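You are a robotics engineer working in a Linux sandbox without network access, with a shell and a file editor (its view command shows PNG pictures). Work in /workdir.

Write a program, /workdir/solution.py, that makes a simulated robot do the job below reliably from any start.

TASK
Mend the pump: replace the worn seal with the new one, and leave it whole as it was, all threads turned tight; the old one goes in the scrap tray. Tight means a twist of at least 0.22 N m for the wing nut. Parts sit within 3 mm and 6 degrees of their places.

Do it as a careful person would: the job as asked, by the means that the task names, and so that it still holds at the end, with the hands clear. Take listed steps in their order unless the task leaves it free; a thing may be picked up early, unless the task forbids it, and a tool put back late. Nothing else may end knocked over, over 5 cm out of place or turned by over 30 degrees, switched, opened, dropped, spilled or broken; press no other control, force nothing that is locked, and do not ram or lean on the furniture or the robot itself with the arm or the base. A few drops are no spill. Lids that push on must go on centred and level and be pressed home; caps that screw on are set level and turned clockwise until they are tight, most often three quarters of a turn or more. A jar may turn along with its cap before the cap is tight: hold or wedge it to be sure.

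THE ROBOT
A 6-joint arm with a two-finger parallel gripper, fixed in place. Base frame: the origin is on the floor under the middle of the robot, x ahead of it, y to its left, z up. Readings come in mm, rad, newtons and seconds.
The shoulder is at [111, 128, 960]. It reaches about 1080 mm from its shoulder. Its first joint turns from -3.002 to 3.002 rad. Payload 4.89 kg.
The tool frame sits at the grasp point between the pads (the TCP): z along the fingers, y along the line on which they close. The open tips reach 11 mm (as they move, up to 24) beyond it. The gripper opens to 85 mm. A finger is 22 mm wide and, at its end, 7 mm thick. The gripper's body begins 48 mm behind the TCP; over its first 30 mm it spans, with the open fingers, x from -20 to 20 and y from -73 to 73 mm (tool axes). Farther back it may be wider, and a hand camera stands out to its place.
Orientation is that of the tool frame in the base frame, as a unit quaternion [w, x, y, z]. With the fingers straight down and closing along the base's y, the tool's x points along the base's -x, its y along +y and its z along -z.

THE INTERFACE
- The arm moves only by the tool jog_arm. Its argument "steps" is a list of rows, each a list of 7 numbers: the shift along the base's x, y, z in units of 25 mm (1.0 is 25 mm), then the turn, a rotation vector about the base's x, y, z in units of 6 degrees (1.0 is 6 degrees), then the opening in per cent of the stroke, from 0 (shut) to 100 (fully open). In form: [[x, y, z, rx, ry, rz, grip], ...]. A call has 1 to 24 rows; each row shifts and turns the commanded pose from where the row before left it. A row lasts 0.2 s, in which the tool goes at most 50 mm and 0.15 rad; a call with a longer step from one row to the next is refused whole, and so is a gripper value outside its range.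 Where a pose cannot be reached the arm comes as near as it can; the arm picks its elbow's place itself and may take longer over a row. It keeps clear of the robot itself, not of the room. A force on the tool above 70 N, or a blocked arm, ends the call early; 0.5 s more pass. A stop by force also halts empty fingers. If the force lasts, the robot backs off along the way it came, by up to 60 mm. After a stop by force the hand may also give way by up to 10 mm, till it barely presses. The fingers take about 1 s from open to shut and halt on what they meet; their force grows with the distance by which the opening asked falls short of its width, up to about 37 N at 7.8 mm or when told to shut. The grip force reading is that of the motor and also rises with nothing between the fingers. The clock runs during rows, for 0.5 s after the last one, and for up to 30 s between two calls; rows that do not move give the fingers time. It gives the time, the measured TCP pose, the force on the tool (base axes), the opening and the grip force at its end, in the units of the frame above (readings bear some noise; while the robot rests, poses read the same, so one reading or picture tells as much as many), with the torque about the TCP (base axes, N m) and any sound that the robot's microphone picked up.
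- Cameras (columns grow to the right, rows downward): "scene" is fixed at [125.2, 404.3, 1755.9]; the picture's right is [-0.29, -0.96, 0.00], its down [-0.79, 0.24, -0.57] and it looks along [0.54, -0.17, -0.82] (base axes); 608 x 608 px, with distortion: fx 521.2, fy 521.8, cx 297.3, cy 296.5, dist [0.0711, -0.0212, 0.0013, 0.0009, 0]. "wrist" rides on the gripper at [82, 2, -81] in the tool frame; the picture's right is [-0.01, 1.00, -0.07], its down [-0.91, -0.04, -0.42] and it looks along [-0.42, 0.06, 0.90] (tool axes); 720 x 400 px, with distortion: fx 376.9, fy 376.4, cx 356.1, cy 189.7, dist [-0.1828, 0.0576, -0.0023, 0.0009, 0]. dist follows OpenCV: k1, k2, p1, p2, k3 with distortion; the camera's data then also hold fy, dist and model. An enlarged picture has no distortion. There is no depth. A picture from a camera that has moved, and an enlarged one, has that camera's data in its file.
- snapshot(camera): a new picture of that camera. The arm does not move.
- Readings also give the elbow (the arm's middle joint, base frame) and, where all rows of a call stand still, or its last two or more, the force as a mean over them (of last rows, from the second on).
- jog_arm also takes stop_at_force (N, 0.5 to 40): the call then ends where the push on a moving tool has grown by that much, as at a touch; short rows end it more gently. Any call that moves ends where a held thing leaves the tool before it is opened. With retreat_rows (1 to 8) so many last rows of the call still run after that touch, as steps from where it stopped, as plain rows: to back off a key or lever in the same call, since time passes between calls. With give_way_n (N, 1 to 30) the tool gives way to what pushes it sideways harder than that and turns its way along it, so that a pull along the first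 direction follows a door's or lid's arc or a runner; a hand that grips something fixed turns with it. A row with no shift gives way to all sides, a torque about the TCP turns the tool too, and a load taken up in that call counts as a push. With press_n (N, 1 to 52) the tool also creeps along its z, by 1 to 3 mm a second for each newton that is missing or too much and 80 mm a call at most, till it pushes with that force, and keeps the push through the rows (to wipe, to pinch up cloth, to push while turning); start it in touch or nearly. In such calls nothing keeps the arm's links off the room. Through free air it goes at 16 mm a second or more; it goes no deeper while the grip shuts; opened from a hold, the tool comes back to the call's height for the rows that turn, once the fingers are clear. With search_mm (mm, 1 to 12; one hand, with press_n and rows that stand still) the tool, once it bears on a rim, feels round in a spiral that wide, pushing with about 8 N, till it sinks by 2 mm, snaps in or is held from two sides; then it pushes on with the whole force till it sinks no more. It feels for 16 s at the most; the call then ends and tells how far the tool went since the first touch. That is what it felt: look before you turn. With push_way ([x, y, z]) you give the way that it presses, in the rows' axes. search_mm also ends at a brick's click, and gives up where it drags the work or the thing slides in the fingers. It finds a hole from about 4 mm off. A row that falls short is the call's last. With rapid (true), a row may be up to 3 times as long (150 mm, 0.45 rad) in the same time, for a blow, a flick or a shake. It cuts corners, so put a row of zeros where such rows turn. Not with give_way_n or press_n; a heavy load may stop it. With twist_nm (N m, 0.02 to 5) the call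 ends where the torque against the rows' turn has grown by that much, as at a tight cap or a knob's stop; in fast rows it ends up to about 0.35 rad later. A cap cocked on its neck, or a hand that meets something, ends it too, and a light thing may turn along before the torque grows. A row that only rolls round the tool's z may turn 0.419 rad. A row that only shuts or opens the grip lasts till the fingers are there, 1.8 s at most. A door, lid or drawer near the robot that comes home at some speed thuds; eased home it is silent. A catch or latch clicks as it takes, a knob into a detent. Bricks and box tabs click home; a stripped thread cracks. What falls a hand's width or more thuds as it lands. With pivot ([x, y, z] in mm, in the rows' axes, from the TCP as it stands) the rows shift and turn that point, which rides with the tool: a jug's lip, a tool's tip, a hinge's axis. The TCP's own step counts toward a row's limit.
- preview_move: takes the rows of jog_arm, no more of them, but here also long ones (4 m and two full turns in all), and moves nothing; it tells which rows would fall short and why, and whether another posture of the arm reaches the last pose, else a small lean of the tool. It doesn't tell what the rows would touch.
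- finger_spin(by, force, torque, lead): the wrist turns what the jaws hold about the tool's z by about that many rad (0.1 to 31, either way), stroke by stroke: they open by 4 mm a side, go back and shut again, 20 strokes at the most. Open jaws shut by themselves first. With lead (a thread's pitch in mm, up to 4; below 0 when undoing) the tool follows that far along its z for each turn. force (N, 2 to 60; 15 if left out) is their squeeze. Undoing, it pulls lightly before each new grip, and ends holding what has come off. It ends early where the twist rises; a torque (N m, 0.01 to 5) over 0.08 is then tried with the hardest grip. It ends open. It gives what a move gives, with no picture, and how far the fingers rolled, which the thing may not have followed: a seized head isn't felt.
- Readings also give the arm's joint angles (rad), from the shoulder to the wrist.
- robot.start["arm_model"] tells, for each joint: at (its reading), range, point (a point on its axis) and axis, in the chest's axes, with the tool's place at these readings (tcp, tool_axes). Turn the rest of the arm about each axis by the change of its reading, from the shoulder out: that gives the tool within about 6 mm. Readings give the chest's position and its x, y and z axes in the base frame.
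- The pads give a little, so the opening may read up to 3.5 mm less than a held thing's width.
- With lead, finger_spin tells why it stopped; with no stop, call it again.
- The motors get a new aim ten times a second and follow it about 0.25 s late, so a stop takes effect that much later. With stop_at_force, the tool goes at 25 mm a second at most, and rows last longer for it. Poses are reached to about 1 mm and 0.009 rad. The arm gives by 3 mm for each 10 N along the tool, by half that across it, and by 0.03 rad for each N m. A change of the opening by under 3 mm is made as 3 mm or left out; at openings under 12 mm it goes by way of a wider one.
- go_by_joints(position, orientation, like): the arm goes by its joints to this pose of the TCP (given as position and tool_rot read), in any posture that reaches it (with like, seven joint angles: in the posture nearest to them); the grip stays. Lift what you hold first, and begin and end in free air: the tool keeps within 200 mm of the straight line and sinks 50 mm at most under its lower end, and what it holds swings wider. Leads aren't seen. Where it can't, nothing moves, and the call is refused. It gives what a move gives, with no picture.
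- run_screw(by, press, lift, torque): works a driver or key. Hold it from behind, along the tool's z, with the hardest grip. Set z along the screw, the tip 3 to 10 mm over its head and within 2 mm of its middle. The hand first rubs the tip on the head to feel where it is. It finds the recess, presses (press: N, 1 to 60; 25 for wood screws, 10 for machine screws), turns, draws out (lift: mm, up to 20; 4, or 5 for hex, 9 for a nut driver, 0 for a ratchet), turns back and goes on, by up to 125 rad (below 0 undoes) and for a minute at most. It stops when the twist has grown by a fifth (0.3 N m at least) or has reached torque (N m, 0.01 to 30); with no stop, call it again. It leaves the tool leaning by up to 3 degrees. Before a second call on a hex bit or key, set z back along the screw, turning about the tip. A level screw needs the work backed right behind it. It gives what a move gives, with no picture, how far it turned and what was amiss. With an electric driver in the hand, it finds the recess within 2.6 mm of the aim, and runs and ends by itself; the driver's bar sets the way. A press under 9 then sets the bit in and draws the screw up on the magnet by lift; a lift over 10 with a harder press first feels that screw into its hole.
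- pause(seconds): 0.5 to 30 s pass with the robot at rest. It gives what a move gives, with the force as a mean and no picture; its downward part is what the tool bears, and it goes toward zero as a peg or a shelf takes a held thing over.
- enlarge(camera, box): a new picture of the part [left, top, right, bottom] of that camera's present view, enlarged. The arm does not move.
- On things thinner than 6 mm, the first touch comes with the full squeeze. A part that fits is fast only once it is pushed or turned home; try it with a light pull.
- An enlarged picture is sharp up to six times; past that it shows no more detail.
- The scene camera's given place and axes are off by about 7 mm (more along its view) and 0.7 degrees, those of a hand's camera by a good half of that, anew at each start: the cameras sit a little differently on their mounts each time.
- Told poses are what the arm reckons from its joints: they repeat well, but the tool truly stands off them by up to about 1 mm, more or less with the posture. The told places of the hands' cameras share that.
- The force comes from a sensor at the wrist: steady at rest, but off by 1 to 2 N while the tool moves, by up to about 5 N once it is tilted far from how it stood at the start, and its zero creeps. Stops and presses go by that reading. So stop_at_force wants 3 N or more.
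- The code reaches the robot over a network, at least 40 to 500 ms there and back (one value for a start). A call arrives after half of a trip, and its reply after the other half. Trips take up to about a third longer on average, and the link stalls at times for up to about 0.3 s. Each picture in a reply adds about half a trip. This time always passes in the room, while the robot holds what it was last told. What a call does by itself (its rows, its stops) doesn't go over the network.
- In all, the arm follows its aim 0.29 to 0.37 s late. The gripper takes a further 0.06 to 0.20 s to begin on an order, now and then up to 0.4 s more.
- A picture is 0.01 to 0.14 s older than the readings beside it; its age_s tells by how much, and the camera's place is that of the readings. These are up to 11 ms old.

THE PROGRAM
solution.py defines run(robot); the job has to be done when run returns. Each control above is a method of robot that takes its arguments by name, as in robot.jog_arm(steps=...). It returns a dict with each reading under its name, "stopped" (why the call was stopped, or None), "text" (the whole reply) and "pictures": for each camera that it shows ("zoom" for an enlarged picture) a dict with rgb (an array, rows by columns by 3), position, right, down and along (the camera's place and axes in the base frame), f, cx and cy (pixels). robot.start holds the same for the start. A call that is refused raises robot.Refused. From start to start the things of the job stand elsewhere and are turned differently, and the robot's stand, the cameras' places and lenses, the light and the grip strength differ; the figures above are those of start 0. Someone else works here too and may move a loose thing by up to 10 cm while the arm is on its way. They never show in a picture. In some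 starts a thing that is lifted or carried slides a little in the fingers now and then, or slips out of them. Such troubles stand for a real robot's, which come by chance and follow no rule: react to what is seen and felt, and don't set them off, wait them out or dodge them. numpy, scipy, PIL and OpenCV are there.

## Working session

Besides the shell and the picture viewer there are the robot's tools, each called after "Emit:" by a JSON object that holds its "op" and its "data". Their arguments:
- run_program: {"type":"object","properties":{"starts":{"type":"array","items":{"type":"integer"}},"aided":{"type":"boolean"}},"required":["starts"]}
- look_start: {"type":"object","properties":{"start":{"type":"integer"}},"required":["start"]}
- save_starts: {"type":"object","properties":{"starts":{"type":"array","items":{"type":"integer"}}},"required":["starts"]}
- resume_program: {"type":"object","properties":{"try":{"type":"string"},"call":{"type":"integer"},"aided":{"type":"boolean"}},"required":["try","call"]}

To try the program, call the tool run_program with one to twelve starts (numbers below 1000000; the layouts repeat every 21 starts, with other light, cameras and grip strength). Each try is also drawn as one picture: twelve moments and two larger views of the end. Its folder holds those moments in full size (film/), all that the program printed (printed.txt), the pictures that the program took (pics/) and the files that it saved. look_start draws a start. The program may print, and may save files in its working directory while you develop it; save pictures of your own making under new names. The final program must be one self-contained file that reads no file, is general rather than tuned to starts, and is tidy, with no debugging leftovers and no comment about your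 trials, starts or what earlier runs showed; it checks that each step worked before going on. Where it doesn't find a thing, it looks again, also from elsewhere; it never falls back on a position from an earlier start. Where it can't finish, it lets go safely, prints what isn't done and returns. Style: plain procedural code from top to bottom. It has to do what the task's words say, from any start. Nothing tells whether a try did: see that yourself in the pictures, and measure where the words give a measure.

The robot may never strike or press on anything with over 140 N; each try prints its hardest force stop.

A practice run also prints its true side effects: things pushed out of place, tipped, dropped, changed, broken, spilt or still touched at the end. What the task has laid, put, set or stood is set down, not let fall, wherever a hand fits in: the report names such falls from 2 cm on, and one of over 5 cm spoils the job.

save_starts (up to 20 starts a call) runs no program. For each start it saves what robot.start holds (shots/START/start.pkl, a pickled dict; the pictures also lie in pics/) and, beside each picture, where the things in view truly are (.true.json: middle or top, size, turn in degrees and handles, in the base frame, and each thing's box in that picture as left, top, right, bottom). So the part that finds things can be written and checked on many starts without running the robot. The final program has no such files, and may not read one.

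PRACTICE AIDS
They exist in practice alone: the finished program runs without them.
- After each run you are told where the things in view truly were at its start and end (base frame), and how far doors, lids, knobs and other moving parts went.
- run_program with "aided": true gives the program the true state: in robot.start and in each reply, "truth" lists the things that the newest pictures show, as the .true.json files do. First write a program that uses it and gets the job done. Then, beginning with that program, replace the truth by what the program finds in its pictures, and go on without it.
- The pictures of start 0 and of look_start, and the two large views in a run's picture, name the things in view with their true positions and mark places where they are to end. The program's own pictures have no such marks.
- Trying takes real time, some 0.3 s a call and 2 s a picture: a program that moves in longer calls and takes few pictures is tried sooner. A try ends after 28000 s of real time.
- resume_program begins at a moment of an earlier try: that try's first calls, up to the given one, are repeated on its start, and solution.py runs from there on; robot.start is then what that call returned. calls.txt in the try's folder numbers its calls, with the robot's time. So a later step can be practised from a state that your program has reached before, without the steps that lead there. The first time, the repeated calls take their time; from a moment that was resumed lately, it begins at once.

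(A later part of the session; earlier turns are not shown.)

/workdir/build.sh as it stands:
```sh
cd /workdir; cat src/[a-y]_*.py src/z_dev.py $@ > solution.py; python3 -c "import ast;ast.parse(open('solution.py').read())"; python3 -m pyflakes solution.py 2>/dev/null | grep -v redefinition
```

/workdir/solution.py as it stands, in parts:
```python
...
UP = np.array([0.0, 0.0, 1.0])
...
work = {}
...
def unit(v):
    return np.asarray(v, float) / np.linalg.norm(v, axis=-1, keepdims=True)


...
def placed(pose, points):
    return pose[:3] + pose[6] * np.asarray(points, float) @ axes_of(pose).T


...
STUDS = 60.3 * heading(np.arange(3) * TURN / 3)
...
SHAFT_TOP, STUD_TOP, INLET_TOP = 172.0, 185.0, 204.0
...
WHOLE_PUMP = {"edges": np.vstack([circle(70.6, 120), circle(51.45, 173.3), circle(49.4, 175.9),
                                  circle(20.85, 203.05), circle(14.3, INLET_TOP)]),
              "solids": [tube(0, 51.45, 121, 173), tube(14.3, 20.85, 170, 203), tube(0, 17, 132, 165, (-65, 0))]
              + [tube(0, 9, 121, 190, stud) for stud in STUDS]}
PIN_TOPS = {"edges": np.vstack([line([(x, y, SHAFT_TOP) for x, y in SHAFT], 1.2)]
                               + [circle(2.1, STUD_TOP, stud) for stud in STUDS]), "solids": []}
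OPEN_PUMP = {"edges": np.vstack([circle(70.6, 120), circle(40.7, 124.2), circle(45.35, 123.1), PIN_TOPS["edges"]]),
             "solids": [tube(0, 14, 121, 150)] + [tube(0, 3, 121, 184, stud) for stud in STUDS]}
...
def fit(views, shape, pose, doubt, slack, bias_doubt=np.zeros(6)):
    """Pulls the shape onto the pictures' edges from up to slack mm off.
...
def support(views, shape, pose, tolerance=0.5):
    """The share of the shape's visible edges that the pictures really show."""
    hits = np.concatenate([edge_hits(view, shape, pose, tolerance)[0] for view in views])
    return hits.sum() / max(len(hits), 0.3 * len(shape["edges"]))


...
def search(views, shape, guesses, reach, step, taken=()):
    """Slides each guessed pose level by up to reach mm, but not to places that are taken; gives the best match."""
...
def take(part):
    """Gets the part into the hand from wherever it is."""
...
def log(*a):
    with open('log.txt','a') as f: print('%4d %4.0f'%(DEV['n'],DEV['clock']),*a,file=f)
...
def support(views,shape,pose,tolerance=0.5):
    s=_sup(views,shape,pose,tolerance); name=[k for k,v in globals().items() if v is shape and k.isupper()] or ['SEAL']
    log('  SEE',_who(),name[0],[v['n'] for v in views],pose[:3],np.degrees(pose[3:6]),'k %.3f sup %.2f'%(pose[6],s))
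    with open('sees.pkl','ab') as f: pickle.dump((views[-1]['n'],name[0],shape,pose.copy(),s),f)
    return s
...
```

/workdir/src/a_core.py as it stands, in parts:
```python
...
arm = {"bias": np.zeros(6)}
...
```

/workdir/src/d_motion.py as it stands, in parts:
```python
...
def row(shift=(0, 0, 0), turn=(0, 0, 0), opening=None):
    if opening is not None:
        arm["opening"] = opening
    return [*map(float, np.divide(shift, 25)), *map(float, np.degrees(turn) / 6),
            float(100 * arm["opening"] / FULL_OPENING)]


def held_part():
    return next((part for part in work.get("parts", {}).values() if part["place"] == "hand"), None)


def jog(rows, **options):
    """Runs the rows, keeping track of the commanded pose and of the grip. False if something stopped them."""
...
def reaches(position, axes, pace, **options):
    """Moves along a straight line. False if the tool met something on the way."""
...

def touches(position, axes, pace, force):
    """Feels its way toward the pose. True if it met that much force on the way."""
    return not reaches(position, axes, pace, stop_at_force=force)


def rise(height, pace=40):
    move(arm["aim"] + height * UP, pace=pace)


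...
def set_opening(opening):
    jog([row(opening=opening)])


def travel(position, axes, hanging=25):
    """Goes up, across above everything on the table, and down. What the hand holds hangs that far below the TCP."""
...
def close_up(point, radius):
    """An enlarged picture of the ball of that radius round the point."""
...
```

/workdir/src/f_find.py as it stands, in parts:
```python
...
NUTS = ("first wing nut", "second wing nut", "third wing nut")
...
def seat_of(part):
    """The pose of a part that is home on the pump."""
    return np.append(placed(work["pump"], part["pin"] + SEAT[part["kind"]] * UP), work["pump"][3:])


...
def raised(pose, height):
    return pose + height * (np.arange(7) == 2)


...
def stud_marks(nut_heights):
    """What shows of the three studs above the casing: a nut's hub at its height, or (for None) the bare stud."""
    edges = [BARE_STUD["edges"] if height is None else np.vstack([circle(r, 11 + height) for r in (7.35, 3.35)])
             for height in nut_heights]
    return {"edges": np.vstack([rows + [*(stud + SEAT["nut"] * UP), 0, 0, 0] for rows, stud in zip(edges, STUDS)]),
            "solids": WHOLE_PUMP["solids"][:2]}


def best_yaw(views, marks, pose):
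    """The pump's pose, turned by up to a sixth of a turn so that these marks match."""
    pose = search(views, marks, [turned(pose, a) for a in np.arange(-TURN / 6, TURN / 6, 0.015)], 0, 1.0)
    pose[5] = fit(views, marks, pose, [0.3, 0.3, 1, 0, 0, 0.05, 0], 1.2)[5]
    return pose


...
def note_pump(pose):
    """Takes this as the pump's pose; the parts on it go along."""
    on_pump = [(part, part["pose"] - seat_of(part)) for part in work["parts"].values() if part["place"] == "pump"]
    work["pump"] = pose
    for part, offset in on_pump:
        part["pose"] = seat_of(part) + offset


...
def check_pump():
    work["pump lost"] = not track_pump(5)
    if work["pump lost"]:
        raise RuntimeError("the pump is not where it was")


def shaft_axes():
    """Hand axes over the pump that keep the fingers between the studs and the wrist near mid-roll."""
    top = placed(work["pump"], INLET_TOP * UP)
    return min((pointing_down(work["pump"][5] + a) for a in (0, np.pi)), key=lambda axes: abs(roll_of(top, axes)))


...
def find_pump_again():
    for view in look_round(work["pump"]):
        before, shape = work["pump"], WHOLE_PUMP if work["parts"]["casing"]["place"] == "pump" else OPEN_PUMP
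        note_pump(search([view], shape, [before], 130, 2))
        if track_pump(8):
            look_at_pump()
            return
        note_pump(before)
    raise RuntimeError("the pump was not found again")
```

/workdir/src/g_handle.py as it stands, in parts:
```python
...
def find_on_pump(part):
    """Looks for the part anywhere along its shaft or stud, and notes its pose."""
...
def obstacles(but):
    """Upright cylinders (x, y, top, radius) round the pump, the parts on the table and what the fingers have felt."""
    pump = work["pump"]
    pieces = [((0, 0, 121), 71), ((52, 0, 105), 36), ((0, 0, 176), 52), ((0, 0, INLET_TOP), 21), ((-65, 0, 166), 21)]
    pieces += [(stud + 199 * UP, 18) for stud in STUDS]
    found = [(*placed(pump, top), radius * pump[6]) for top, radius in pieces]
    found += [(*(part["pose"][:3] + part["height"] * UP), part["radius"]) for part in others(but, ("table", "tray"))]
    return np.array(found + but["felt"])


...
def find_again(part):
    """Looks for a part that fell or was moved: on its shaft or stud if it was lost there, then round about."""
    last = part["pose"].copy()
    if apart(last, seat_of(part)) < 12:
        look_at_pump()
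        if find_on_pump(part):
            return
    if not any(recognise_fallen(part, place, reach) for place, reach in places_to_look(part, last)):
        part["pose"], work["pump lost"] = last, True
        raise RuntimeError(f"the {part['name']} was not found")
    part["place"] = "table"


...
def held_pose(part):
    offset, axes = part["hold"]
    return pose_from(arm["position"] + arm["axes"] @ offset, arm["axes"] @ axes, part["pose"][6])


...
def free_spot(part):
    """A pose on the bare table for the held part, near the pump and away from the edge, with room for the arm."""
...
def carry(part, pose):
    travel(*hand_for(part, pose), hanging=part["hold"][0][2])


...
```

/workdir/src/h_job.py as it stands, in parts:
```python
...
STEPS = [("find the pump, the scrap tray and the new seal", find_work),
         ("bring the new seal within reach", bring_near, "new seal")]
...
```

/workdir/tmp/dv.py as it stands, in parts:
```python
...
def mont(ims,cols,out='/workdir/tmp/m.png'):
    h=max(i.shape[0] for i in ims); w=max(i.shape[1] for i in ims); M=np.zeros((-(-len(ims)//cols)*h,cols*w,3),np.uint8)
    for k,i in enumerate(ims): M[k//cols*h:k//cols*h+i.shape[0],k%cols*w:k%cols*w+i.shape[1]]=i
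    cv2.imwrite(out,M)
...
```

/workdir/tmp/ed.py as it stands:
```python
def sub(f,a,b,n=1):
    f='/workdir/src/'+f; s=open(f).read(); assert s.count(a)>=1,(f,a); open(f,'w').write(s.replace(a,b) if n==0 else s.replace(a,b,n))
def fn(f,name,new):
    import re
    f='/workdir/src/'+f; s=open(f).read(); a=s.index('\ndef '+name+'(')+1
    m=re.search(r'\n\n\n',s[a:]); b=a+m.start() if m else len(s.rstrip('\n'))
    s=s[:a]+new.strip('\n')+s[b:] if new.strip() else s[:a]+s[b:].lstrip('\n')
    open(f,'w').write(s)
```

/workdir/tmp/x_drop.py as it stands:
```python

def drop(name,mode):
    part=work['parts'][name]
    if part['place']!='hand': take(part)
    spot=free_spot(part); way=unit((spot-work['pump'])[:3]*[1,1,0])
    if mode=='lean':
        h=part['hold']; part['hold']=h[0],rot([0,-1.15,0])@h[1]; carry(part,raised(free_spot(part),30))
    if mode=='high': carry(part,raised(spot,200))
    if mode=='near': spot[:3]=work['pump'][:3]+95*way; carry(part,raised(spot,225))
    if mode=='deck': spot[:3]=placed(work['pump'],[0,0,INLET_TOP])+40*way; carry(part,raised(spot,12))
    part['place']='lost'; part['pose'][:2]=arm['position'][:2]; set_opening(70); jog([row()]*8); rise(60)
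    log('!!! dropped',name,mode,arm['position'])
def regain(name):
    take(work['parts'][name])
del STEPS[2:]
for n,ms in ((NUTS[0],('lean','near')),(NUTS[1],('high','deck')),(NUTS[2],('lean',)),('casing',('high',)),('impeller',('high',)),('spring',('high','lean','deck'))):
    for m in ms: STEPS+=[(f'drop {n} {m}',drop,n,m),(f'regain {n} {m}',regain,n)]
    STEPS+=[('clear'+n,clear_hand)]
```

View /workdir/tmp/m.png

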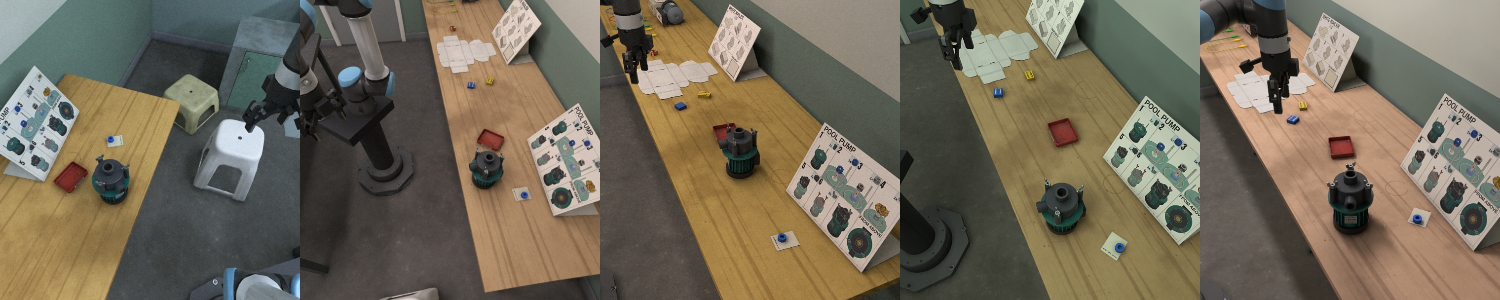

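```bash
cd /workdir && cat > tmp/x_leaf.py <<'EOF'

def leaf():
    arm['robot'].enlarge(camera='scene',box=[370,185,607,555])
STEPS[:]=[('leaf',leaf)]
EOF
sh build.sh tmp/x_leaf.py
```

```text
(no output)
```

Emit:
{"op": "run_program", "data": {"starts": [6,15], "aided": true}}

```text
start 6: the program ran to its end; ended at 0 s after 1 calls; force stops 0; side effects: none; picture: runs/027_start6/film.png
truly, at the start (base frame, mm): pool pump motor middle [797.0, 199.0, 825.0], turned -69.0 degrees; new seal middle [968.0, -122.0, 750.0], turned 101.0 degrees; pump casing middle [790.0, 196.0, 889.0], turned -69.0 degrees; wing nut middle [846.0, 217.0, 912.0], turned 145.0 degrees; wing nut middle [752.0, 233.0, 911.0], turned -69.0 degrees; wing nut middle [785.0, 144.0, 911.0], turned -69.0 degrees; tray top [709.0, 418.0, 745.0], turned -67.0 degrees
truly, at the end (base frame, mm): pool pump motor middle [797.0, 199.0, 825.0], turned -69.0 degrees; new seal middle [968.0, -122.0, 750.0], turned 101.0 degrees; pump casing middle [790.0, 196.0, 889.0], turned -69.0 degrees; wing nut middle [846.0, 217.0, 912.0], turned 145.0 degrees; wing nut middle [752.0, 233.0, 911.0], turned -69.0 degrees; wing nut middle [785.0, 144.0, 911.0], turned -69.0 degrees; tray top [709.0, 418.0, 745.0], turned -67.0 degrees
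log('pump',work['pump'],'bias',arm['bias'][:3],np.degrees(arm['bias'][3:]),'tray',work['tray'])
                        ~~~~^^^^^^^^
KeyError: 'pump'

start 15: the program ran to its end; ended at 0 s after 1 calls; force stops 0; side effects: none; picture: runs/027_start15/film.png
truly, at the start (base frame, mm): pool pump motor middle [791.0, -22.0, 831.0], turned 4.0 degrees; new seal middle [1009.0, -6.0, 746.0], turned -100.0 degrees; pump casing middle [792.0, -31.0, 901.0], turned 4.0 degrees; wing nut middle [788.0, 35.0, 927.0], turned 33.0 degrees; wing nut middle [741.0, -60.0, 928.0], turned 19.0 degrees; wing nut middle [847.0, -53.0, 927.0], turned 147.0 degrees; tray top [721.0, 380.0, 741.0], turned -77.0 degrees
truly, at the end (base frame, mm): pool pump motor middle [791.0, -22.0, 831.0], turned 4.0 degrees; new seal middle [1009.0, -6.0, 746.0], turned -100.0 degrees; pump casing middle [792.0, -31.0, 901.0], turned 4.0 degrees; wing nut middle [788.0, 35.0, 927.0], turned 33.0 degrees; wing nut middle [741.0, -60.0, 928.0], turned 19.0 degrees; wing nut middle [847.0, -53.0, 927.0], turned 147.0 degrees; tray top [721.0, 380.0, 741.0], turned -77.0 degrees
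log('pump',work['pump'],'bias',arm['bias'][:3],np.degrees(arm['bias'][3:]),'tray',work['tray'])
                        ~~~~^^^^^^^^
KeyError: 'pump'
```

```bash
cd /workdir && sh build.sh; python3 - <<'EOF'
exec(open('/workdir/tmp/dv.py').read())
mont([cv2.resize(cv2.imread(sorted(glob.glob(f'/workdir/runs/027_start{s}/pics/*zoom*.png'))[0]),(560,875),interpolation=cv2.INTER_CUBIC) for s in (6,15)],2)
EOF
```

```text
(no output)
```

View /workdir/tmp/m.png

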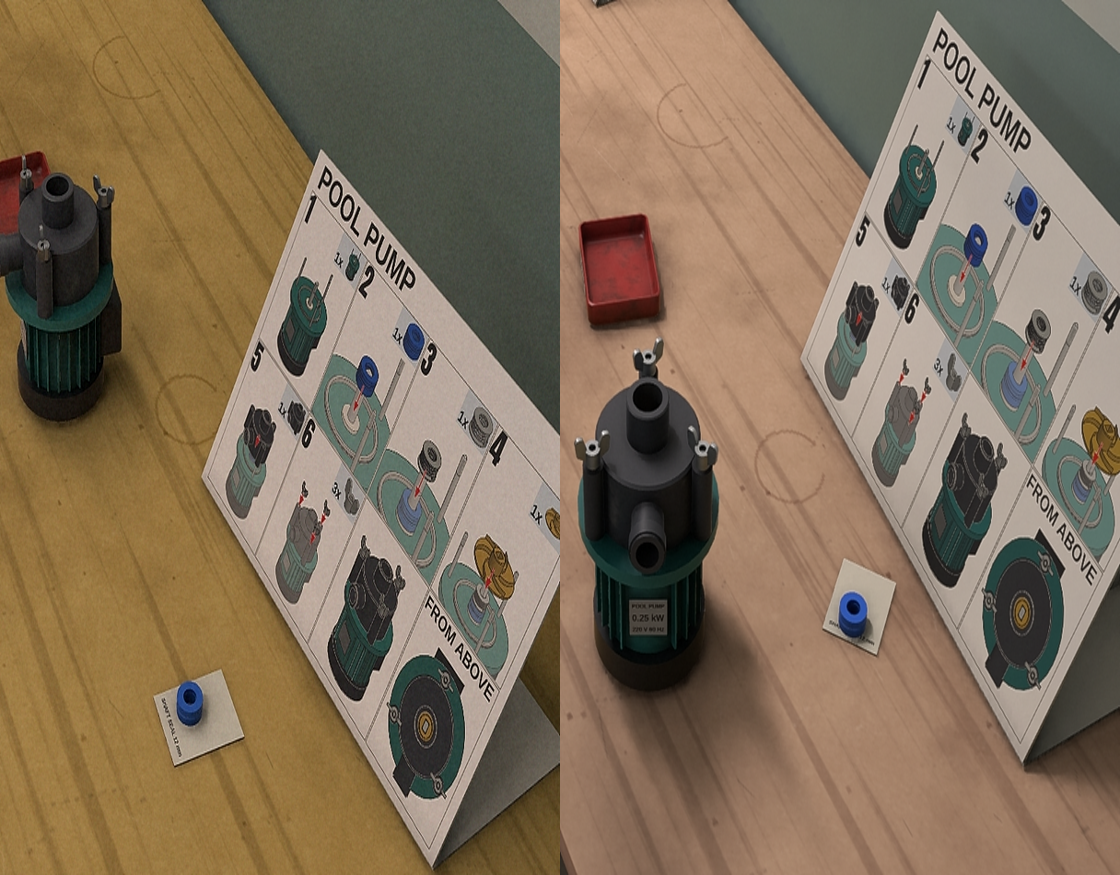

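```bash
cd /workdir && sh build.sh tmp/x_drop.py
```

```text
(no output)
```

Emit:
{"op": "run_program", "data": {"starts": [13,16,17,19,20,26], "aided": true}}

```text
start 13: the program ran to its end; ended at 554 s after 233 calls; force stops 0; side effects: none; picture: runs/028_start13/film.png
truly, at the start (base frame, mm): pool pump motor middle [763.0, 229.0, 833.0], turned -45.0 degrees; new seal middle [1097.0, 88.0, 758.0], turned 43.0 degrees; pump casing middle [757.0, 224.0, 897.0], turned -45.0 degrees; wing nut middle [799.0, 266.0, 918.0], turned -45.0 degrees; wing nut middle [708.0, 241.0, 918.0], turned -45.0 degrees; wing nut middle [774.0, 174.0, 918.0], turned -45.0 degrees; tray top [649.0, 499.0, 754.0], turned -30.0 degrees
truly, at the end (base frame, mm): pool pump motor middle [763.0, 229.0, 833.0], turned -45.0 degrees; new seal middle [649.0, 312.0, 756.0], turned 59.0 degrees; pump casing middle [757.0, 224.0, 897.0], turned -45.0 degrees; wing nut middle [1121.0, 235.0, 756.0], turned -180.0 degrees; wing nut middle [708.0, 241.0, 918.0], turned -45.0 degrees; wing nut middle [774.0, 174.0, 918.0], turned -45.0 degrees; tray top [649.0, 499.0, 754.0], turned -30.0 degrees; pump leaflet middle [1241.0, 271.0, 883.0], turned -47.0 degrees; seal card middle [1104.0, 86.0, 751.0], turned -78.0 degrees
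While trying to drop first wing nut lean: the first wing nut slipped out of the fingers.
While trying to drop first wing nut lean: the first wing nut slipped out of the fingers.
While trying to drop first wing nut lean: the first wing nut is not where it was.
While trying to drop first wing nut lean: the first wing nut is not where it was.
While trying to drop first wing nut lean: the first wing nut is not where it was.
While trying to drop first wing nut lean: the first wing nut is not where it was.
While trying to drop first wing nut lean: the first wing nut is not where it was.
While trying to drop first wing nut lean: the first wing nut is not where it was.
While trying to drop first wing nut lean: the first wing nut is not where it was.
While trying to drop first wing nut lean: the first wing nut is not where it was.
Not done: drop first wing nut lean; regain first wing nut lean; drop first wing nut near; regain first wing nut near; clearfirst wing nut; drop second wing nut high; regain second wing nut high; drop second wing nut deck; regain second wing nut deck; clearsecond wing nut; drop third wing nut lean; regain third wing nut lean; clearthird wing nut; drop casing high; regain casing high; clearcasing; drop impeller high; regain impeller high; clearimpeller; drop spring high; regain spring high; drop spring lean; regain spring lean; drop spring deck; regain spring deck; clearspring.

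start 16: the program ran to its end; ended at 1223 s after 604 calls; force stops 0; side effects: pp spring was dropped, not set down; picture: runs/028_start16/film.png
truly, at the start (base frame, mm): pool pump motor middle [812.0, -248.0, 832.0], turned -119.0 degrees; new seal middle [784.0, -598.0, 753.0], turned -74.0 degrees; pump casing middle [805.0, -244.0, 898.0], turned -119.0 degrees; wing nut middle [859.0, -274.0, 922.0], turned -18.0 degrees; wing nut middle [808.0, -189.0, 922.0], turned -46.0 degrees; wing nut middle [760.0, -276.0, 920.0], turned -119.0 degrees; tray top [918.0, -53.0, 748.0], turned -90.0 degrees
truly, at the end (base frame, mm): pool pump motor middle [812.0, -248.0, 832.0], turned -119.0 degrees; new seal middle [767.0, -112.0, 751.0], turned -54.0 degrees; seal spring middle [778.0, -214.0, 868.0], turned 142.0 degrees; brass impeller middle [688.0, -328.0, 754.0], turned -90.0 degrees; pump casing middle [780.0, 96.0, 784.0], turned -90.0 degrees; wing nut middle [744.0, -399.0, 754.0], turned 150.0 degrees; wing nut middle [768.0, -36.0, 754.0], turned -15.0 degrees; wing nut middle [779.0, -472.0, 754.0], turned -45.0 degrees; worn seal middle [809.0, -247.0, 868.0], turned -119.0 degrees; tray top [918.0, -53.0, 748.0], turned -90.0 degrees; scrap tray middle [918.0, -53.0, 757.0], turned -90.0 degrees; seal card middle [801.0, -589.0, 745.0], turned -126.0 degrees
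truly, parts that move: white mailer right inner wall turns from 90 (shut) to 0 (open) degrees: 0 at the start, 0 to 0 on the way, 0 at the end; white mailer right wall top turns from 90 (shut) to 0 (open) degrees: 0 at the start, 0 to 0 on the way, 0 at the end; white mailer right outer wall turns from 90 (shut) to 0 (open) degrees: 0 at the start, 0 to 0 on the way, 0 at the end; white mailer right back ear turns from 90 (shut) to 0 (open) degrees: 0 at the start, 0 to 0 on the way, 0 at the end; white mailer right front ear turns from 90 (shut) to 0 (open) degrees: -0 at the start, -0 to -0 on the way, -0 at the end; white mailer right lid wing turns from 90 (shut) to 0 (open) degrees: 0 at the start, 0 to 0 on the way, 0 at the end
While trying to regain first wing nut lean: the first wing nut is not where it was.
While trying to regain spring deck: the spring cannot be reached.
While trying to regain spring deck: the spring cannot be reached.
While trying to regain spring deck: the spring cannot be reached.
While trying to regain spring deck: the spring cannot be reached.
While trying to regain spring deck: the spring cannot be reached.
While trying to regain spring deck: the spring cannot be reached.
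While trying to regain spring deck: the spring cannot be reached.
While trying to regain spring deck: the spring cannot be reached.
While trying to regain spring deck: the spring cannot be reached.
While trying to regain spring deck: the spring cannot be reached.
Not done: regain spring deck; clearspring.

start 17: the program ran to its end; ended at 1066 s after 546 calls; force stops 0; side effects: none; picture: runs/028_start17/film.png
truly, at the start (base frame, mm): pool pump motor middle [866.0, 198.0, 839.0], turned -5.0 degrees; new seal middle [1102.0, 175.0, 756.0], turned -172.0 degrees; pump casing middle [865.0, 189.0, 908.0], turned -5.0 degrees; wing nut middle [871.0, 254.0, 932.0], turned -5.0 degrees; wing nut middle [811.0, 169.0, 933.0], turned 79.0 degrees; wing nut middle [915.0, 160.0, 933.0], turned -79.0 degrees; tray top [784.0, 354.0, 751.0], turned 77.0 degrees
truly, at the end (base frame, mm): pool pump motor middle [866.0, 198.0, 839.0], turned -5.0 degrees; new seal middle [728.0, 221.0, 754.0], turned -163.0 degrees; brass impeller middle [865.0, 194.0, 909.0], turned -5.0 degrees; pump casing middle [865.0, 188.0, 908.0], turned -5.0 degrees; wing nut middle [640.0, 357.0, 757.0], turned 15.0 degrees; wing nut middle [898.0, 29.0, 757.0], turned -165.0 degrees; wing nut middle [639.0, 270.0, 757.0], turned -125.0 degrees; tray top [785.0, 356.0, 751.0], turned 78.0 degrees; scrap tray middle [785.0, 356.0, 759.0], turned 78.0 degrees; seal card middle [1108.0, 172.0, 748.0], turned -70.0 degrees; pump leaflet middle [1120.0, 427.0, 875.0], turned -48.0 degrees
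While trying to clearthird wing nut: the third wing nut slipped out of the fingers.
While trying to drop casing high: the casing slipped out of the fingers.
While trying to drop casing high: the pump is not where it was.
While trying to drop casing high: the pump was not found again.
While trying to drop casing high: the pump was not found again.
While trying to drop casing high: the pump was not found again.
While trying to drop casing high: the pump was not found again.
While trying to drop casing high: the pump was not found again.
While trying to drop casing high: the pump was not found again.
While trying to drop casing high: the pump was not found again.
While trying to drop casing high: the pump was not found again.
Not done: drop casing high; regain casing high; clearcasing; drop impeller high; regain impeller high; clearimpeller; drop spring high; regain spring high; drop spring lean; regain spring lean; drop spring deck; regain spring deck; clearspring.

start 19: the program ran to its end; ended at 1251 s after 713 calls; force stops 0; side effects: none; picture: runs/028_start19/film.png
truly, at the start (base frame, mm): pool pump motor middle [696.0, 403.0, 824.0], turned -11.0 degrees; new seal middle [867.0, 239.0, 748.0], turned -123.0 degrees; pump casing middle [694.0, 395.0, 888.0], turned -11.0 degrees; wing nut middle [705.0, 454.0, 911.0], turned 17.0 degrees; wing nut middle [643.0, 381.0, 911.0], turned -124.0 degrees; wing nut middle [737.0, 364.0, 910.0], turned -11.0 degrees; tray top [504.0, 646.0, 743.0], turned -33.0 degrees
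truly, at the end (base frame, mm): pool pump motor middle [696.0, 403.0, 824.0], turned -11.0 degrees; new seal middle [867.0, 239.0, 748.0], turned -123.0 degrees; seal spring middle [645.0, 636.0, 746.0], turned -135.0 degrees; brass impeller middle [716.0, 253.0, 749.0], turned -15.0 degrees; pump casing middle [432.0, 461.0, 777.0], turned -45.0 degrees; wing nut middle [557.0, 420.0, 749.0], turned -165.0 degrees; wing nut middle [596.0, 500.0, 749.0], turned -15.0 degrees; wing nut middle [648.0, 567.0, 749.0], turned -146.0 degrees; worn seal middle [695.0, 400.0, 859.0], turned -11.0 degrees; tray top [503.0, 648.0, 743.0], turned -31.0 degrees; scrap tray middle [503.0, 648.0, 751.0], turned -31.0 degrees; pump leaflet middle [986.0, 566.0, 868.0], turned -39.0 degrees
While trying to regain spring lean: the spring was not found.
The pump is mended.

start 20: the program ran to its end; ended at 1064 s after 583 calls; force stops 0; side effects: pp spring was dropped, not set down; picture: runs/028_start20/film.png
truly, at the start (base frame, mm): pool pump motor middle [731.0, 471.0, 831.0], turned -101.0 degrees; new seal middle [918.0, 149.0, 749.0], turned -49.0 degrees; pump casing middle [722.0, 473.0, 899.0], turned -101.0 degrees; wing nut middle [785.0, 461.0, 922.0], turned -101.0 degrees; wing nut middle [709.0, 528.0, 922.0], turned -101.0 degrees; wing nut middle [689.0, 428.0, 922.0], turned -101.0 degrees; tray top [545.0, 613.0, 744.0], turned -40.0 degrees
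truly, at the end (base frame, mm): pool pump motor middle [731.0, 471.0, 831.0], turned -101.0 degrees; new seal middle [932.0, 142.0, 749.0], turned -66.0 degrees; seal spring middle [697.0, 446.0, 869.0], turned 16.0 degrees; brass impeller middle [492.0, 456.0, 751.0], turned -60.0 degrees; pump casing middle [791.0, 207.0, 781.0], turned -90.0 degrees; wing nut middle [592.0, 435.0, 751.0], turned -150.0 degrees; wing nut middle [680.0, 340.0, 751.0], turned 45.0 degrees; wing nut middle [785.0, 335.0, 751.0], turned 75.0 degrees; worn seal middle [728.0, 472.0, 868.0], turned -101.0 degrees; tray top [545.0, 613.0, 744.0], turned -40.0 degrees; scrap tray middle [545.0, 613.0, 752.0], turned -40.0 degrees; pump leaflet middle [1039.0, 523.0, 882.0], turned -41.0 degrees
While trying to regain spring deck: the spring cannot be reached.
While trying to regain spring deck: the spring cannot be reached.
While trying to regain spring deck: the spring cannot be reached.
While trying to regain spring deck: the spring cannot be reached.
While trying to regain spring deck: the spring cannot be reached.
While trying to regain spring deck: the spring cannot be reached.
While trying to regain spring deck: the spring cannot be reached.
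While trying to regain spring deck: the spring cannot be reached.
While trying to regain spring deck: the spring cannot be reached.
While trying to regain spring deck: the spring cannot be reached.
Not done: regain spring deck; clearspring.

start 26: the program ran to its end; ended at 1196 s after 654 calls; force stops 0; side effects: pp spring was dropped, not set down; picture: runs/028_start26/film.png
truly, at the start (base frame, mm): pool pump motor middle [880.0, 236.0, 834.0], turned -68.0 degrees; new seal middle [935.0, 88.0, 750.0], turned 178.0 degrees; brass impeller middle [876.0, 235.0, 905.0], turned -68.0 degrees; pump casing middle [871.0, 233.0, 904.0], turned -68.0 degrees; wing nut middle [932.0, 258.0, 929.0], turned 68.0 degrees; wing nut middle [829.0, 272.0, 927.0], turned -68.0 degrees; wing nut middle [868.0, 175.0, 928.0], turned -164.0 degrees; tray top [714.0, 510.0, 745.0], turned -62.0 degrees
truly, at the end (base frame, mm): pool pump motor middle [880.0, 236.0, 834.0], turned -68.0 degrees; new seal middle [935.0, 88.0, 750.0], turned 178.0 degrees; seal spring middle [870.0, 197.0, 873.0], turned 168.0 degrees; brass impeller middle [729.0, 177.0, 751.0], turned -90.0 degrees; pump casing middle [631.0, 335.0, 783.0], turned -76.0 degrees; wing nut middle [740.0, 268.0, 751.0], turned -1.0 degrees; wing nut middle [811.0, 353.0, 751.0], turned 127.0 degrees; wing nut middle [799.0, 117.0, 751.0], turned 34.0 degrees; worn seal middle [876.0, 235.0, 872.0], turned -68.0 degrees; tray top [714.0, 510.0, 745.0], turned -62.0 degrees; seal card middle [937.0, 75.0, 742.0], turned -49.0 degrees; pump leaflet middle [1173.0, 342.0, 879.0], turned -52.0 degrees; scrap tray middle [714.0, 510.0, 753.0], turned -62.0 degrees
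While trying to regain first wing nut near: the first wing nut slipped out of the fingers.
While trying to regain spring deck: the spring cannot be reached.
While trying to regain spring deck: the spring cannot be reached.
While trying to regain spring deck: the spring cannot be reached.
While trying to regain spring deck: the spring cannot be reached.
While trying to regain spring deck: the spring cannot be reached.
While trying to regain spring deck: the spring cannot be reached.
While trying to regain spring deck: the spring cannot be reached.
While trying to regain spring deck: the spring cannot be reached.
While trying to regain spring deck: the spring cannot be reached.
While trying to regain spring deck: the spring cannot be reached.
Not done: regain spring deck; clearspring.
```

```bash
cd /workdir && tmp/D 028_13 0 160; tmp/L 028_13 92 125 125 | grep -v 'CERT\|SEE' | head -28; tmp/D 028_17 0 2000 | grep -B3 -A3 'third slipped'
```

```text
100  the first slipped out of the fingers.
107  found first [999.3 210.0 750.0] 0 ([1000, 210, 759.0], -119, 0, 750.0)
120  the first slipped out of the fingers.
125  found first [1110.7 229.2 750.0] 87 ([1112, 229, 756.0], 164, 90, 745.0)
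129  found first [1111.5 229.2 750.0] 86 ([1112, 229, 756.0], 164, 90, 745.0)
133  GRIP[1098.4 219.6 783.1] ln 61.8 rl 2.7 w 0.0 stops so far: 1
133  the first is not where it was.
139  found first [1110.5 229.3 750.0] 87 ([1112, 229, 756.0], 164, 90, 745.0)
143  found first [1111.4 229.0 750.0] 86 ([1112, 229, 756.0], 164, 90, 745.0)
147  GRIP[1098.6 219.3 795.1] ln 61.7 rl 2.7 w 0.0 stops so far: 2
147  the first is not where it was.
153  found first [1110.0 229.2 750.0] 87 ([1112, 229, 756.0], 164, 90, 745.0)
157  found first [1111.2 229.0 750.0] 85 ([1112, 229, 756.0], 164, 90, 745.0)
 92 194 turn_nut<stroke [798.8 265.7 942.8] ln 0.0 rl -0.12 F [-0.1,-0.4,0.2] T [0.01,-0.01,-0.01] w 12.2 
 93 196 turn_nut<stroke [798.9 266. 943.5] ln 0.0 rl -3.03 F [-0.1,-0.3,-0.9] T [0.05,-0.02,0.01] w 12.2 
 94 198 comes_off<unscrew [798.8 265.7 947.5] ln 0.0 rl -3.03 F [0.54,0.47,-0.36] T [-0.1,0.1,0.0] w 12.2 
 95 199 reaches<rise [798.9 265.8 960. ] ln 0.0 rl -3.03 F [-0.1,-0.1,-0.6] T [0.02,-0.01,0.0] w 12.2 
 96 199 HOLD first wing nut True [1.42 0.02 26.09] [-0.24 -0.15] est [800.32 265.86 933.91] true ([799.0,266.0,941.0],163.0,0
 97 202 reaches<travel [798.8 265.9 982.5] ln 0.1 rl -3.03 F [-0.2,0.3,-0.8] T [-0.06,0.0,-0.01] w 12.2 
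 98 208 reaches<travel [859.3 123.5 982.5] ln 43.6 rl 0.02 F [0.8,-1.3,-1.2] T [0.32,0.12,0.23] w 12.2 
 99 211 reaches<travel [891.9 46.8 982.6] ln 65.8 rl 1.68 F [0.2,-2.1,-2.1] T [0.48,0.04,0.26] w 12.2 
 100 213 reaches<travel [890.5 46.9 791. ] ln 65.8 rl 1.67 F [0.0,-2.4,-1.9] T [0.48,0.04,0.26] w 0.0 heard: thud stopped in 
 100 213 !!! While trying to drop first wing nut lean: the first wing nut slipped out of the fingers.
 101 215 set_opening<clear_hand [890.5 46.9 790.9] ln 65.7 rl 1.67 F [0.05,-2.6,-1.72] T [0.51,0.02,0.27] w 16.8 
 102 218 reaches<rise [890.5 46.7 978.5] ln 65.7 rl 1.67 F [0.8,-2.4,-2.6] T [0.56,0.01,0.33] w 16.8 
 103 219 reaches<travel [890.6 46.4 981.2] ln 65.7 rl 1.67 F [0.5,-2.5,-2.4] T [0.55,0.03,0.32] w 85.0 
 104 224 reaches<travel [900.1 69.3 1003.5] ln 0.3 rl 0.00 F [-0.4,-0.8,-0.5] T [0.1,-0.05,0.0] w 85.0 
 107 224 !!! found first wing nut [999.36 210.07 750.01] 0 ([1000.0,210.0,759.0],-119.0,0,750.0)
 108 230 reaches<travel [995.7 205.2 981.2] ln 19.3 rl -1.03 F [-0.2,-0.9,-0.3] T [0.15,0.01,0.07] w 45.1 
 109 232 reaches<travel [996.6 205.1 827.8] ln 14.6 rl -1.03 F [0.5,-0.8,-0.3] T [0.13,0.11,0.07] w 45.1 
 111 235 reaches<grasp [997.6 205.1 800.9] ln 14.0 rl -1.02 F [0.4,-0.3,-0.2] T [0.07,0.08,0.06] w 30.4 
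 112 237 reaches<touches [997.4 204.7 778.5] ln 14.0 rl -1.02 F [0.8,-0.8,0.0] T [0.12,0.14,0.08] w 30.4 
 114 238 reaches<settle [997.3 204.5 778.3] ln 14.7 rl -1.03 F [0.1,-1.1,-0.3] T [0.17,0.04,0.07] w 30.4 
 115 239 reaches<settle [997.1 204.7 778.2] ln 14.6 rl -1.03 F [0.3,-0.8,-0.4] T [0.14,0.08,0.07] w 30.4 
 116 241 set_opening<grasp [997.1 204.7 778.2] ln 14.6 rl -1.03 F [0.35,-0.93,-0.4] T [0.14,0.11,0.07] w 13.3 
 117 241 HOLD first wing nut True [1.91 -0.01 28.62] [-14.84 0.04] est [999.76 209.38 750.02] true ([1000.0,209.0,759.0],-119
 118 243 reaches<rise [996.8 204.9 798.1] ln 14.6 rl -1.03 F [0.3,-0.5,-0.7] T [0.11,0.07,0.05] w 13.3 
 119 246 reaches<travel [996.9 204.9 985. ] ln 19.5 rl -1.02 F [1.4,-0.7,0.1] T [0.09,0.25,0.09] w 13.3 
 120 250 reaches<travel [923.1 98.8 984.8] ln 40.9 rl 0.96 F [0.6,-0.9,-1.3] T [0.25,0.1,0.17] w 0.0 heard: thud stopped in r
 120 250 !!! While trying to drop first wing nut lean: the first wing nut slipped out of the fingers.
 121 251 set_opening<clear_hand [923.1 98.7 984.9] ln 40.9 rl 0.96 F [0.72,-0.82,-1.18] T [0.26,0.12,0.2] w 16.8 
380  found third [669.4 262.5 747.0] 91 ([669, 263, 754.0], 42, 90, 742.0)
384  GRIP[676.8 254.2 770. ] ln 0.3 rl -2.0 w 33.3
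398  found third [641.6 269.8 747.0] 0 ([642, 270, 757.0], 180, 0, 747.0)
409  the third slipped out of the fingers.
423  the casing slipped out of the fingers.
426  the pump is not where it was.
441  the pump was not found again.
```

```bash
cd /workdir && tmp/L 028_13 126 134 260 | grep -v 'CERT\|SEE'; tmp/L 028_17 405 427 150 | grep -v 'CERT' | tail -24; grep -h -B1 'slipped out' runs/02[1568]_*/log.txt | grep -v '!!!\|^--' | sed -E 's/ +/ /g; s/F \[.*\] w/w/; s/reaches<move<//' | cut -c1-190 | awk '{$1="";$2="";print}' | cut -c1-130
```

```text
 126 264 reaches<travel [1096.4 220.9 982.6] ln 54.1 rl 2.72 F [1.0,-2.3,-1.0] T [0.29,0.09,0.37] w 48.3 
 127 270 reaches<touches [1097.1 220.7 864.9] ln 54.1 rl 2.72 F [1.1,-1.1,-0.7] T [0.19,0.13,0.26] w 48.3 
 128 273 reaches<touches [1097. 220. 815.7] ln 54.1 rl 2.72 F [1.3,-1.4,-0.7] T [0.21,0.15,0.3] w 48.3 
 129 273 !!! found first wing nut [1111.53 229.28 750.01] 86 ([1112.0,229.0,756.0],164.0,90,745.0)
 130 278 reaches<touches [1097.7 220.1 781. ] ln 54.3 rl 2.73 F [1.1,-0.9,-0.9] T [0.2,0.11,0.24] w 48.3 
 131 279 reaches<touches [1098.6 219.5 781.1] ln 61.8 rl 2.73 F [1.0,-1.2,-0.6] T [0.17,0.12,0.27] w 48.3 out of reach,approached as far as the arm can: row 3 (row 3: joint 3 at its end (1 is at the shoulder); short by 2.0 mm and 0.087 rad) the forearm leant o
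 132 280 reaches<rise [1098.5 219.4 782.7] ln 61.7 rl 2.73 F [1.1,-1.4,-1.0] T [0.21,0.07,0.3] w 48.3 the forearm leant on something,up to 7 N stops so far: 1
 133 282 set_opening<rearrange [1098.4 219.6 783.1] ln 61.8 rl 2.73 F [0.93,-1.76,-0.95] T [0.3,0.04,0.37] w 0.0 stops so far: 1
 133 282 !!! While trying to drop first wing nut lean: the first wing nut is not where it was.
 134 284 set_opening<clear_hand [1098.4 219.5 782.9] ln 61.8 rl 2.73 F [0.9,-1.97,-0.9] T [0.25,0.05,0.32] w 16.8 stops so far: 1
 410 838 === CHECKPOINT 15 call 410 rt 912 drop casing high
 411 840 reaches<travel [640.3 269.6 996.3] ln 0.4 rl 0.24 F [0.5,0.1,-0.8] T [-0.02,0.08,0.03] w 69.9 
 412 843 reaches<travel [864.7 193.3 1034.5] ln 0.1 rl -1.41 F [0.1,0.3,-0.9] T [-0.02,0.03,0.0] w 69.9 
 413 843 SEE track_pump<check_pump WHOLE_PUMP [413] [865.41 193.16 747.04] [0. 0. 84.89] k 0.991 sup 0.78
 413 843 SEE track_pump<check_pump SEAL [413] [865.41 193.16 747.04] [0. 0. 84.89] k 0.991 sup 0.71
 413 843 SEE track_pump<check_pump SEAL [413] [865.41 193.16 747.04] [0. 0. 84.89] k 0.991 sup 0.71
 414 843 SEE find_on_pump<find_on_pump CASING [414] [865.41 193.16 866.55] [0. 0. 84.9] k 0.991 sup 0.71
 414 843 ONPUMP casing True [0. 0. 0.] ([865.0,189.0,908.0],-5.0,0,867.0)
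 415 846 reaches<grasp [864.8 193.6 978.8] ln 0.1 rl -1.41 F [0.8,0.3,-0.3] T [-0.02,0.13,0.0] w 55.1 
 416 848 reaches<touches [864.9 193.7 950.9] ln 0.1 rl -1.41 F [0.5,0.2,-0.4] T [-0.01,0.07,0.02] w 55.1 
 417 848 SEE recognise<grasp CASING [417] [865.54 192.79 866.92] [0. 0. 84.68] k 0.991 sup 0.72
 418 850 reaches<settle [864.9 193.7 951.1] ln 0.1 rl -1.41 F [0.0,-0.2,-0.5] T [0.05,0.0,0.02] w 55.1 
 419 851 reaches<settle [865.8 192.5 951. ] ln 0.1 rl -1.41 F [-0.2,0.1,-0.6] T [0.01,-0.04,0.02] w 55.1 
 420 853 set_opening<grasp [865.7 192.6 951.1] ln 0.1 rl -1.41 F [-0.22,0.12,-0.25] T [0.05,-0.17,0.0] w 41.1 
 421 853 SEE look_in_hand<look_in_hand CASING [421] [865.64 192.71 866.88] [-0.04 0.05 84.64] k 0.991 sup 0.74
 421 853 HOLD casing True [-0.23 -0.04 84.22] [0.04 0.03] est [865.64 192.71 866.88] true ([865.0,189.0,908.0],-5.0,0,867.0)
 422 857 reaches<rise [865.4 192.9 1018.6] ln 0.2 rl -1.41 F [0.2,0.4,-0.8] T [-0.04,0.03,0.01] w 14.0 stopped in row 15: the held thing left the tool
 423 858 reaches<rise [865.5 193. 1026.3] ln 0.1 rl -1.41 F [0.2,0.7,-1.2] T [-0.09,0.02,0.0] w 0.0 
 423 858 !!! While trying to drop casing high: the casing slipped out of the fingers.
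 424 860 set_opening<clear_hand [865.5 193. 1026.4] ln 0.2 rl -1.41 F [0.28,0.59,-1.13] T [-0.1,0.05,-0.01] w 16.9 
 425 862 reaches<travel [865.7 193. 1034.3] ln 0.2 rl -1.41 F [0.4,0.4,-0.9] T [-0.05,0.06,-0.02] w 70.7 
 426 862 SEE track_pump<check_pump OPEN_PUMP [426] [865.19 193.42 747.04] [0. 0. 84.89] k 0.991 sup 0.30
 426 862 !!! While trying to drop casing high: the pump is not where it was.
 427 865 reaches<travel [865.7 193.1 1018.6] ln 0.3 rl 0.00 F [0.6,-0.2,-0.3] T [0.05,0.07,0.02] w 70.7 
  rise [605. 413.8 967.2] ln 0.4 rl 0.10 w 0.0 stopped in row 7: the held thing left the tool; the commanded pose is now the measu
  travel [785.4 56.8 812.3] ln 0.4 rl -1.86 w 0.0 heard: thud stopped in row 5: the held thing left the tool; the commanded pose i
  travel [688.6 135.6 995.1] ln 0.2 rl 0.46 w 0.0 heard: thud stopped in row 6: the held thing left the tool; the commanded pose i
  travel [734.7 329.3 982.8] ln 0.2 rl -0.30 w 0.0 heard: thud stopped in row 10: the held thing left the tool; the commanded pose
  travel [825.4 263.7 993.4] ln 3.5 rl -1.30 w 0.0 heard: thud stopped in row 12: the held thing left the tool; the commanded pose
  travel [781.8 381.8 956.1] ln 0.1 rl 0.71 w 0.0 stopped in row 5: the held thing left the tool; the commanded pose is now the me
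  travel [720.1 359.7 804.2] ln 0.0 rl -0.03 w 0.0 stopped in row 5: the held thing left the tool; the commanded pose is now the m
  rise [876.7 234.9 952.8] ln 0.3 rl -0.27 w 0.0 stopped in row 6: the held thing left the tool; the commanded pose is now the mea
  travel [890.5 46.9 791. ] ln 65.8 rl 1.67 w 0.0 heard: thud stopped in row 5: the held thing left the tool; the commanded pose i
  travel [923.1 98.8 984.8] ln 40.9 rl 0.96 w 0.0 heard: thud stopped in row 17: the held thing left the tool; the commanded pose 
  travel [640.4 269.7 998.1] ln 0.5 rl 0.24 w 0.0 heard: thud stopped in row 4: the held thing left the tool; the commanded pose i
  rise [ 865.5 193. 1026.3] ln 0.1 rl -1.41 w 0.0
  reaches<touches<touches [721.1 346.4 774.9] ln 68.8 rl 1.51 w 0.0 stopped in row 7: the held thing left the tool; the commanded 
```

```bash
cd /workdir && cat > tmp/e1.py <<'EOF'
exec(open('/workdir/tmp/ed.py').read())
fn('d_motion.py','touches','''def touches(position, axes, pace, force):
    """Feels its way toward the pose. True if it met that much force on the way."""
    met = not reaches(position, axes, pace, stop_at_force=force)
    if met and "blocked" in arm["stopped"]:
        arm["knocks"] += 1
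        raise RuntimeError(f"the arm was stopped ({arm['stopped']})")
    return met
''')
fn('f_find.py','track_pump','''def match_pump(view, reach, step):
    """The best match for the pump within reach mm: its support, its pose and whether the casing is on."""
    casing, trials = work["parts"]["casing"], []
    lift = casing["pose"][2] - seat_of(casing)[2] if casing["place"] == "pump" else 0
    for shape in {"pump": [WHOLE_PUMP], "lost": [WHOLE_PUMP, OPEN_PUMP]}.get(casing["place"], [OPEN_PUMP]):
        pose = search([view], shape, [raised(work["pump"], lift)], reach, step)
        pose = fit([view], shape, pose, [2, 2, 0, 0, 0, 0, 0], 1.5 * step)
        trials.append((support([view], shape, pose), raised(pose, -lift), shape is WHOLE_PUMP))
    return max(trials, key=lambda trial: trial[0])


def track_pump(reach):
    """Corrects the pump's pose from a new picture. False if the pump is not within reach mm of it."""
    views = [close_up(placed(work["pump"], 155 * UP), 85)]
    match, pose, closed = match_pump(views[0], reach, 0.8)
    if match < 0.38:
        return False
    if not held_part():
        nuts = [work["parts"][name] for name in NUTS]
        heights = [nut["pose"][2] - seat_of(nut)[2] if nut["place"] == "pump" else None for nut in nuts]
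        marks = stud_marks(heights) if closed else PIN_TOPS
        seen = best_yaw(views, marks, pose)
        if support(views, marks, seen) > max(support(views, marks, pose) - 0.05, 0.4):
            pose = seen
    note_pump(pose)
    return True
''')
fn('f_find.py','look_at_pump','''def go_over_pump():
    arm["opening"] = 70
    travel(placed(work["pump"], INLET_TOP * UP) + 85 * UP, shaft_axes())


def look_at_pump():
    go_over_pump()
    check_pump()
''')
sub('f_find.py','''        before, shape = work["pump"], WHOLE_PUMP if work["parts"]["casing"]["place"] == "pump" else OPEN_PUMP
        note_pump(search([view], shape, [before], 130, 2))
''','''        before = work["pump"]
        note_pump(match_pump(view, 130, 2)[1])
''')
sub('g_handle.py','''        look_at_pump()
        if find_on_pump(part):''','''        go_over_pump()
        if find_on_pump(part):''')
sub('g_handle.py','''    pieces = [((0, 0, 121), 71), ((52, 0, 105), 36), ((0, 0, 176), 52), ((0, 0, INLET_TOP), 21), ((-65, 0, 166), 21)]
    pieces += [(stud + 199 * UP, 18) for stud in STUDS]
''','''    pieces = [((0, 0, 121), 71), ((52, 0, 105), 36), ((0, 0, 153), 15), ((0, 0, SHAFT_TOP), 6)]
    pieces += [(stud + STUD_TOP * UP, 3) for stud in STUDS]
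    if work["parts"]["casing"]["place"] == "pump":
        pieces += [((0, 0, 176), 52), ((0, 0, INLET_TOP), 21), ((-65, 0, 166), 21)]
        pieces += [(stud + 199 * UP, 18) for stud in STUDS]
''')
EOF
python3 tmp/e1.py; cat > tmp/x_drop2.py <<'EOF'

def drop(name,mode):
    part=work['parts'][name]
    if part['place']!='hand': take(part)
    spot=free_spot(part); way=unit((spot-work['pump'])[:3]*[1,1,0]); H=work['top']+22
    if mode=='up': rise(H-held_pose(part)[2])
    if mode=='high': carry(part,raised(spot,H-spot[2]))
    if isinstance(mode,int): spot[:3]=work['pump'][:3]+mode*way; spot[2]=H; spot[5]=held_pose(part)[5]; carry(part,spot)
    part['pose']=held_pose(part); part['place']='lost'; set_opening(70); jog([row()]*8); rise(30)
    log('!!! dropped',name,mode,arm['position'])
def regain(name):
    take(work['parts'][name])
del STEPS[5:]
for n,ms in (('casing',('here','up','high')),('impeller',('here','up',25)),('spring',('up',25)),('worn seal',('up',25,45,'high'))):
    for m in ms: STEPS+=[(f'd',drop,n,m),(f'r {n} {m}',regain,n)]
    STEPS+=[('c',clear_hand)]
_p2=_print; SAID=set()
def _print(*a,**k):
    if a not in SAID or k: SAID.add(a) if not k else 0; _p2(*a,**k)
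EOF
sed -i 's/    if a not in SAID or k: SAID.add(a) if not k else 0; _p2(\*a,\*\*k)/    if k: _p2(*a,**k)\n    elif a not in SAID: SAID.add(a); _p2(a[0][:120])/' tmp/x_drop2.py; sh build.sh tmp/x_drop2.py; tail -5 solution.py
```

```text
    STEPS+=[('c',clear_hand)]
_p2=_print; SAID=set()
def _print(*a,**k):
    if k: _p2(*a,**k)
    elif a not in SAID: SAID.add(a); _p2(a[0][:120])
```

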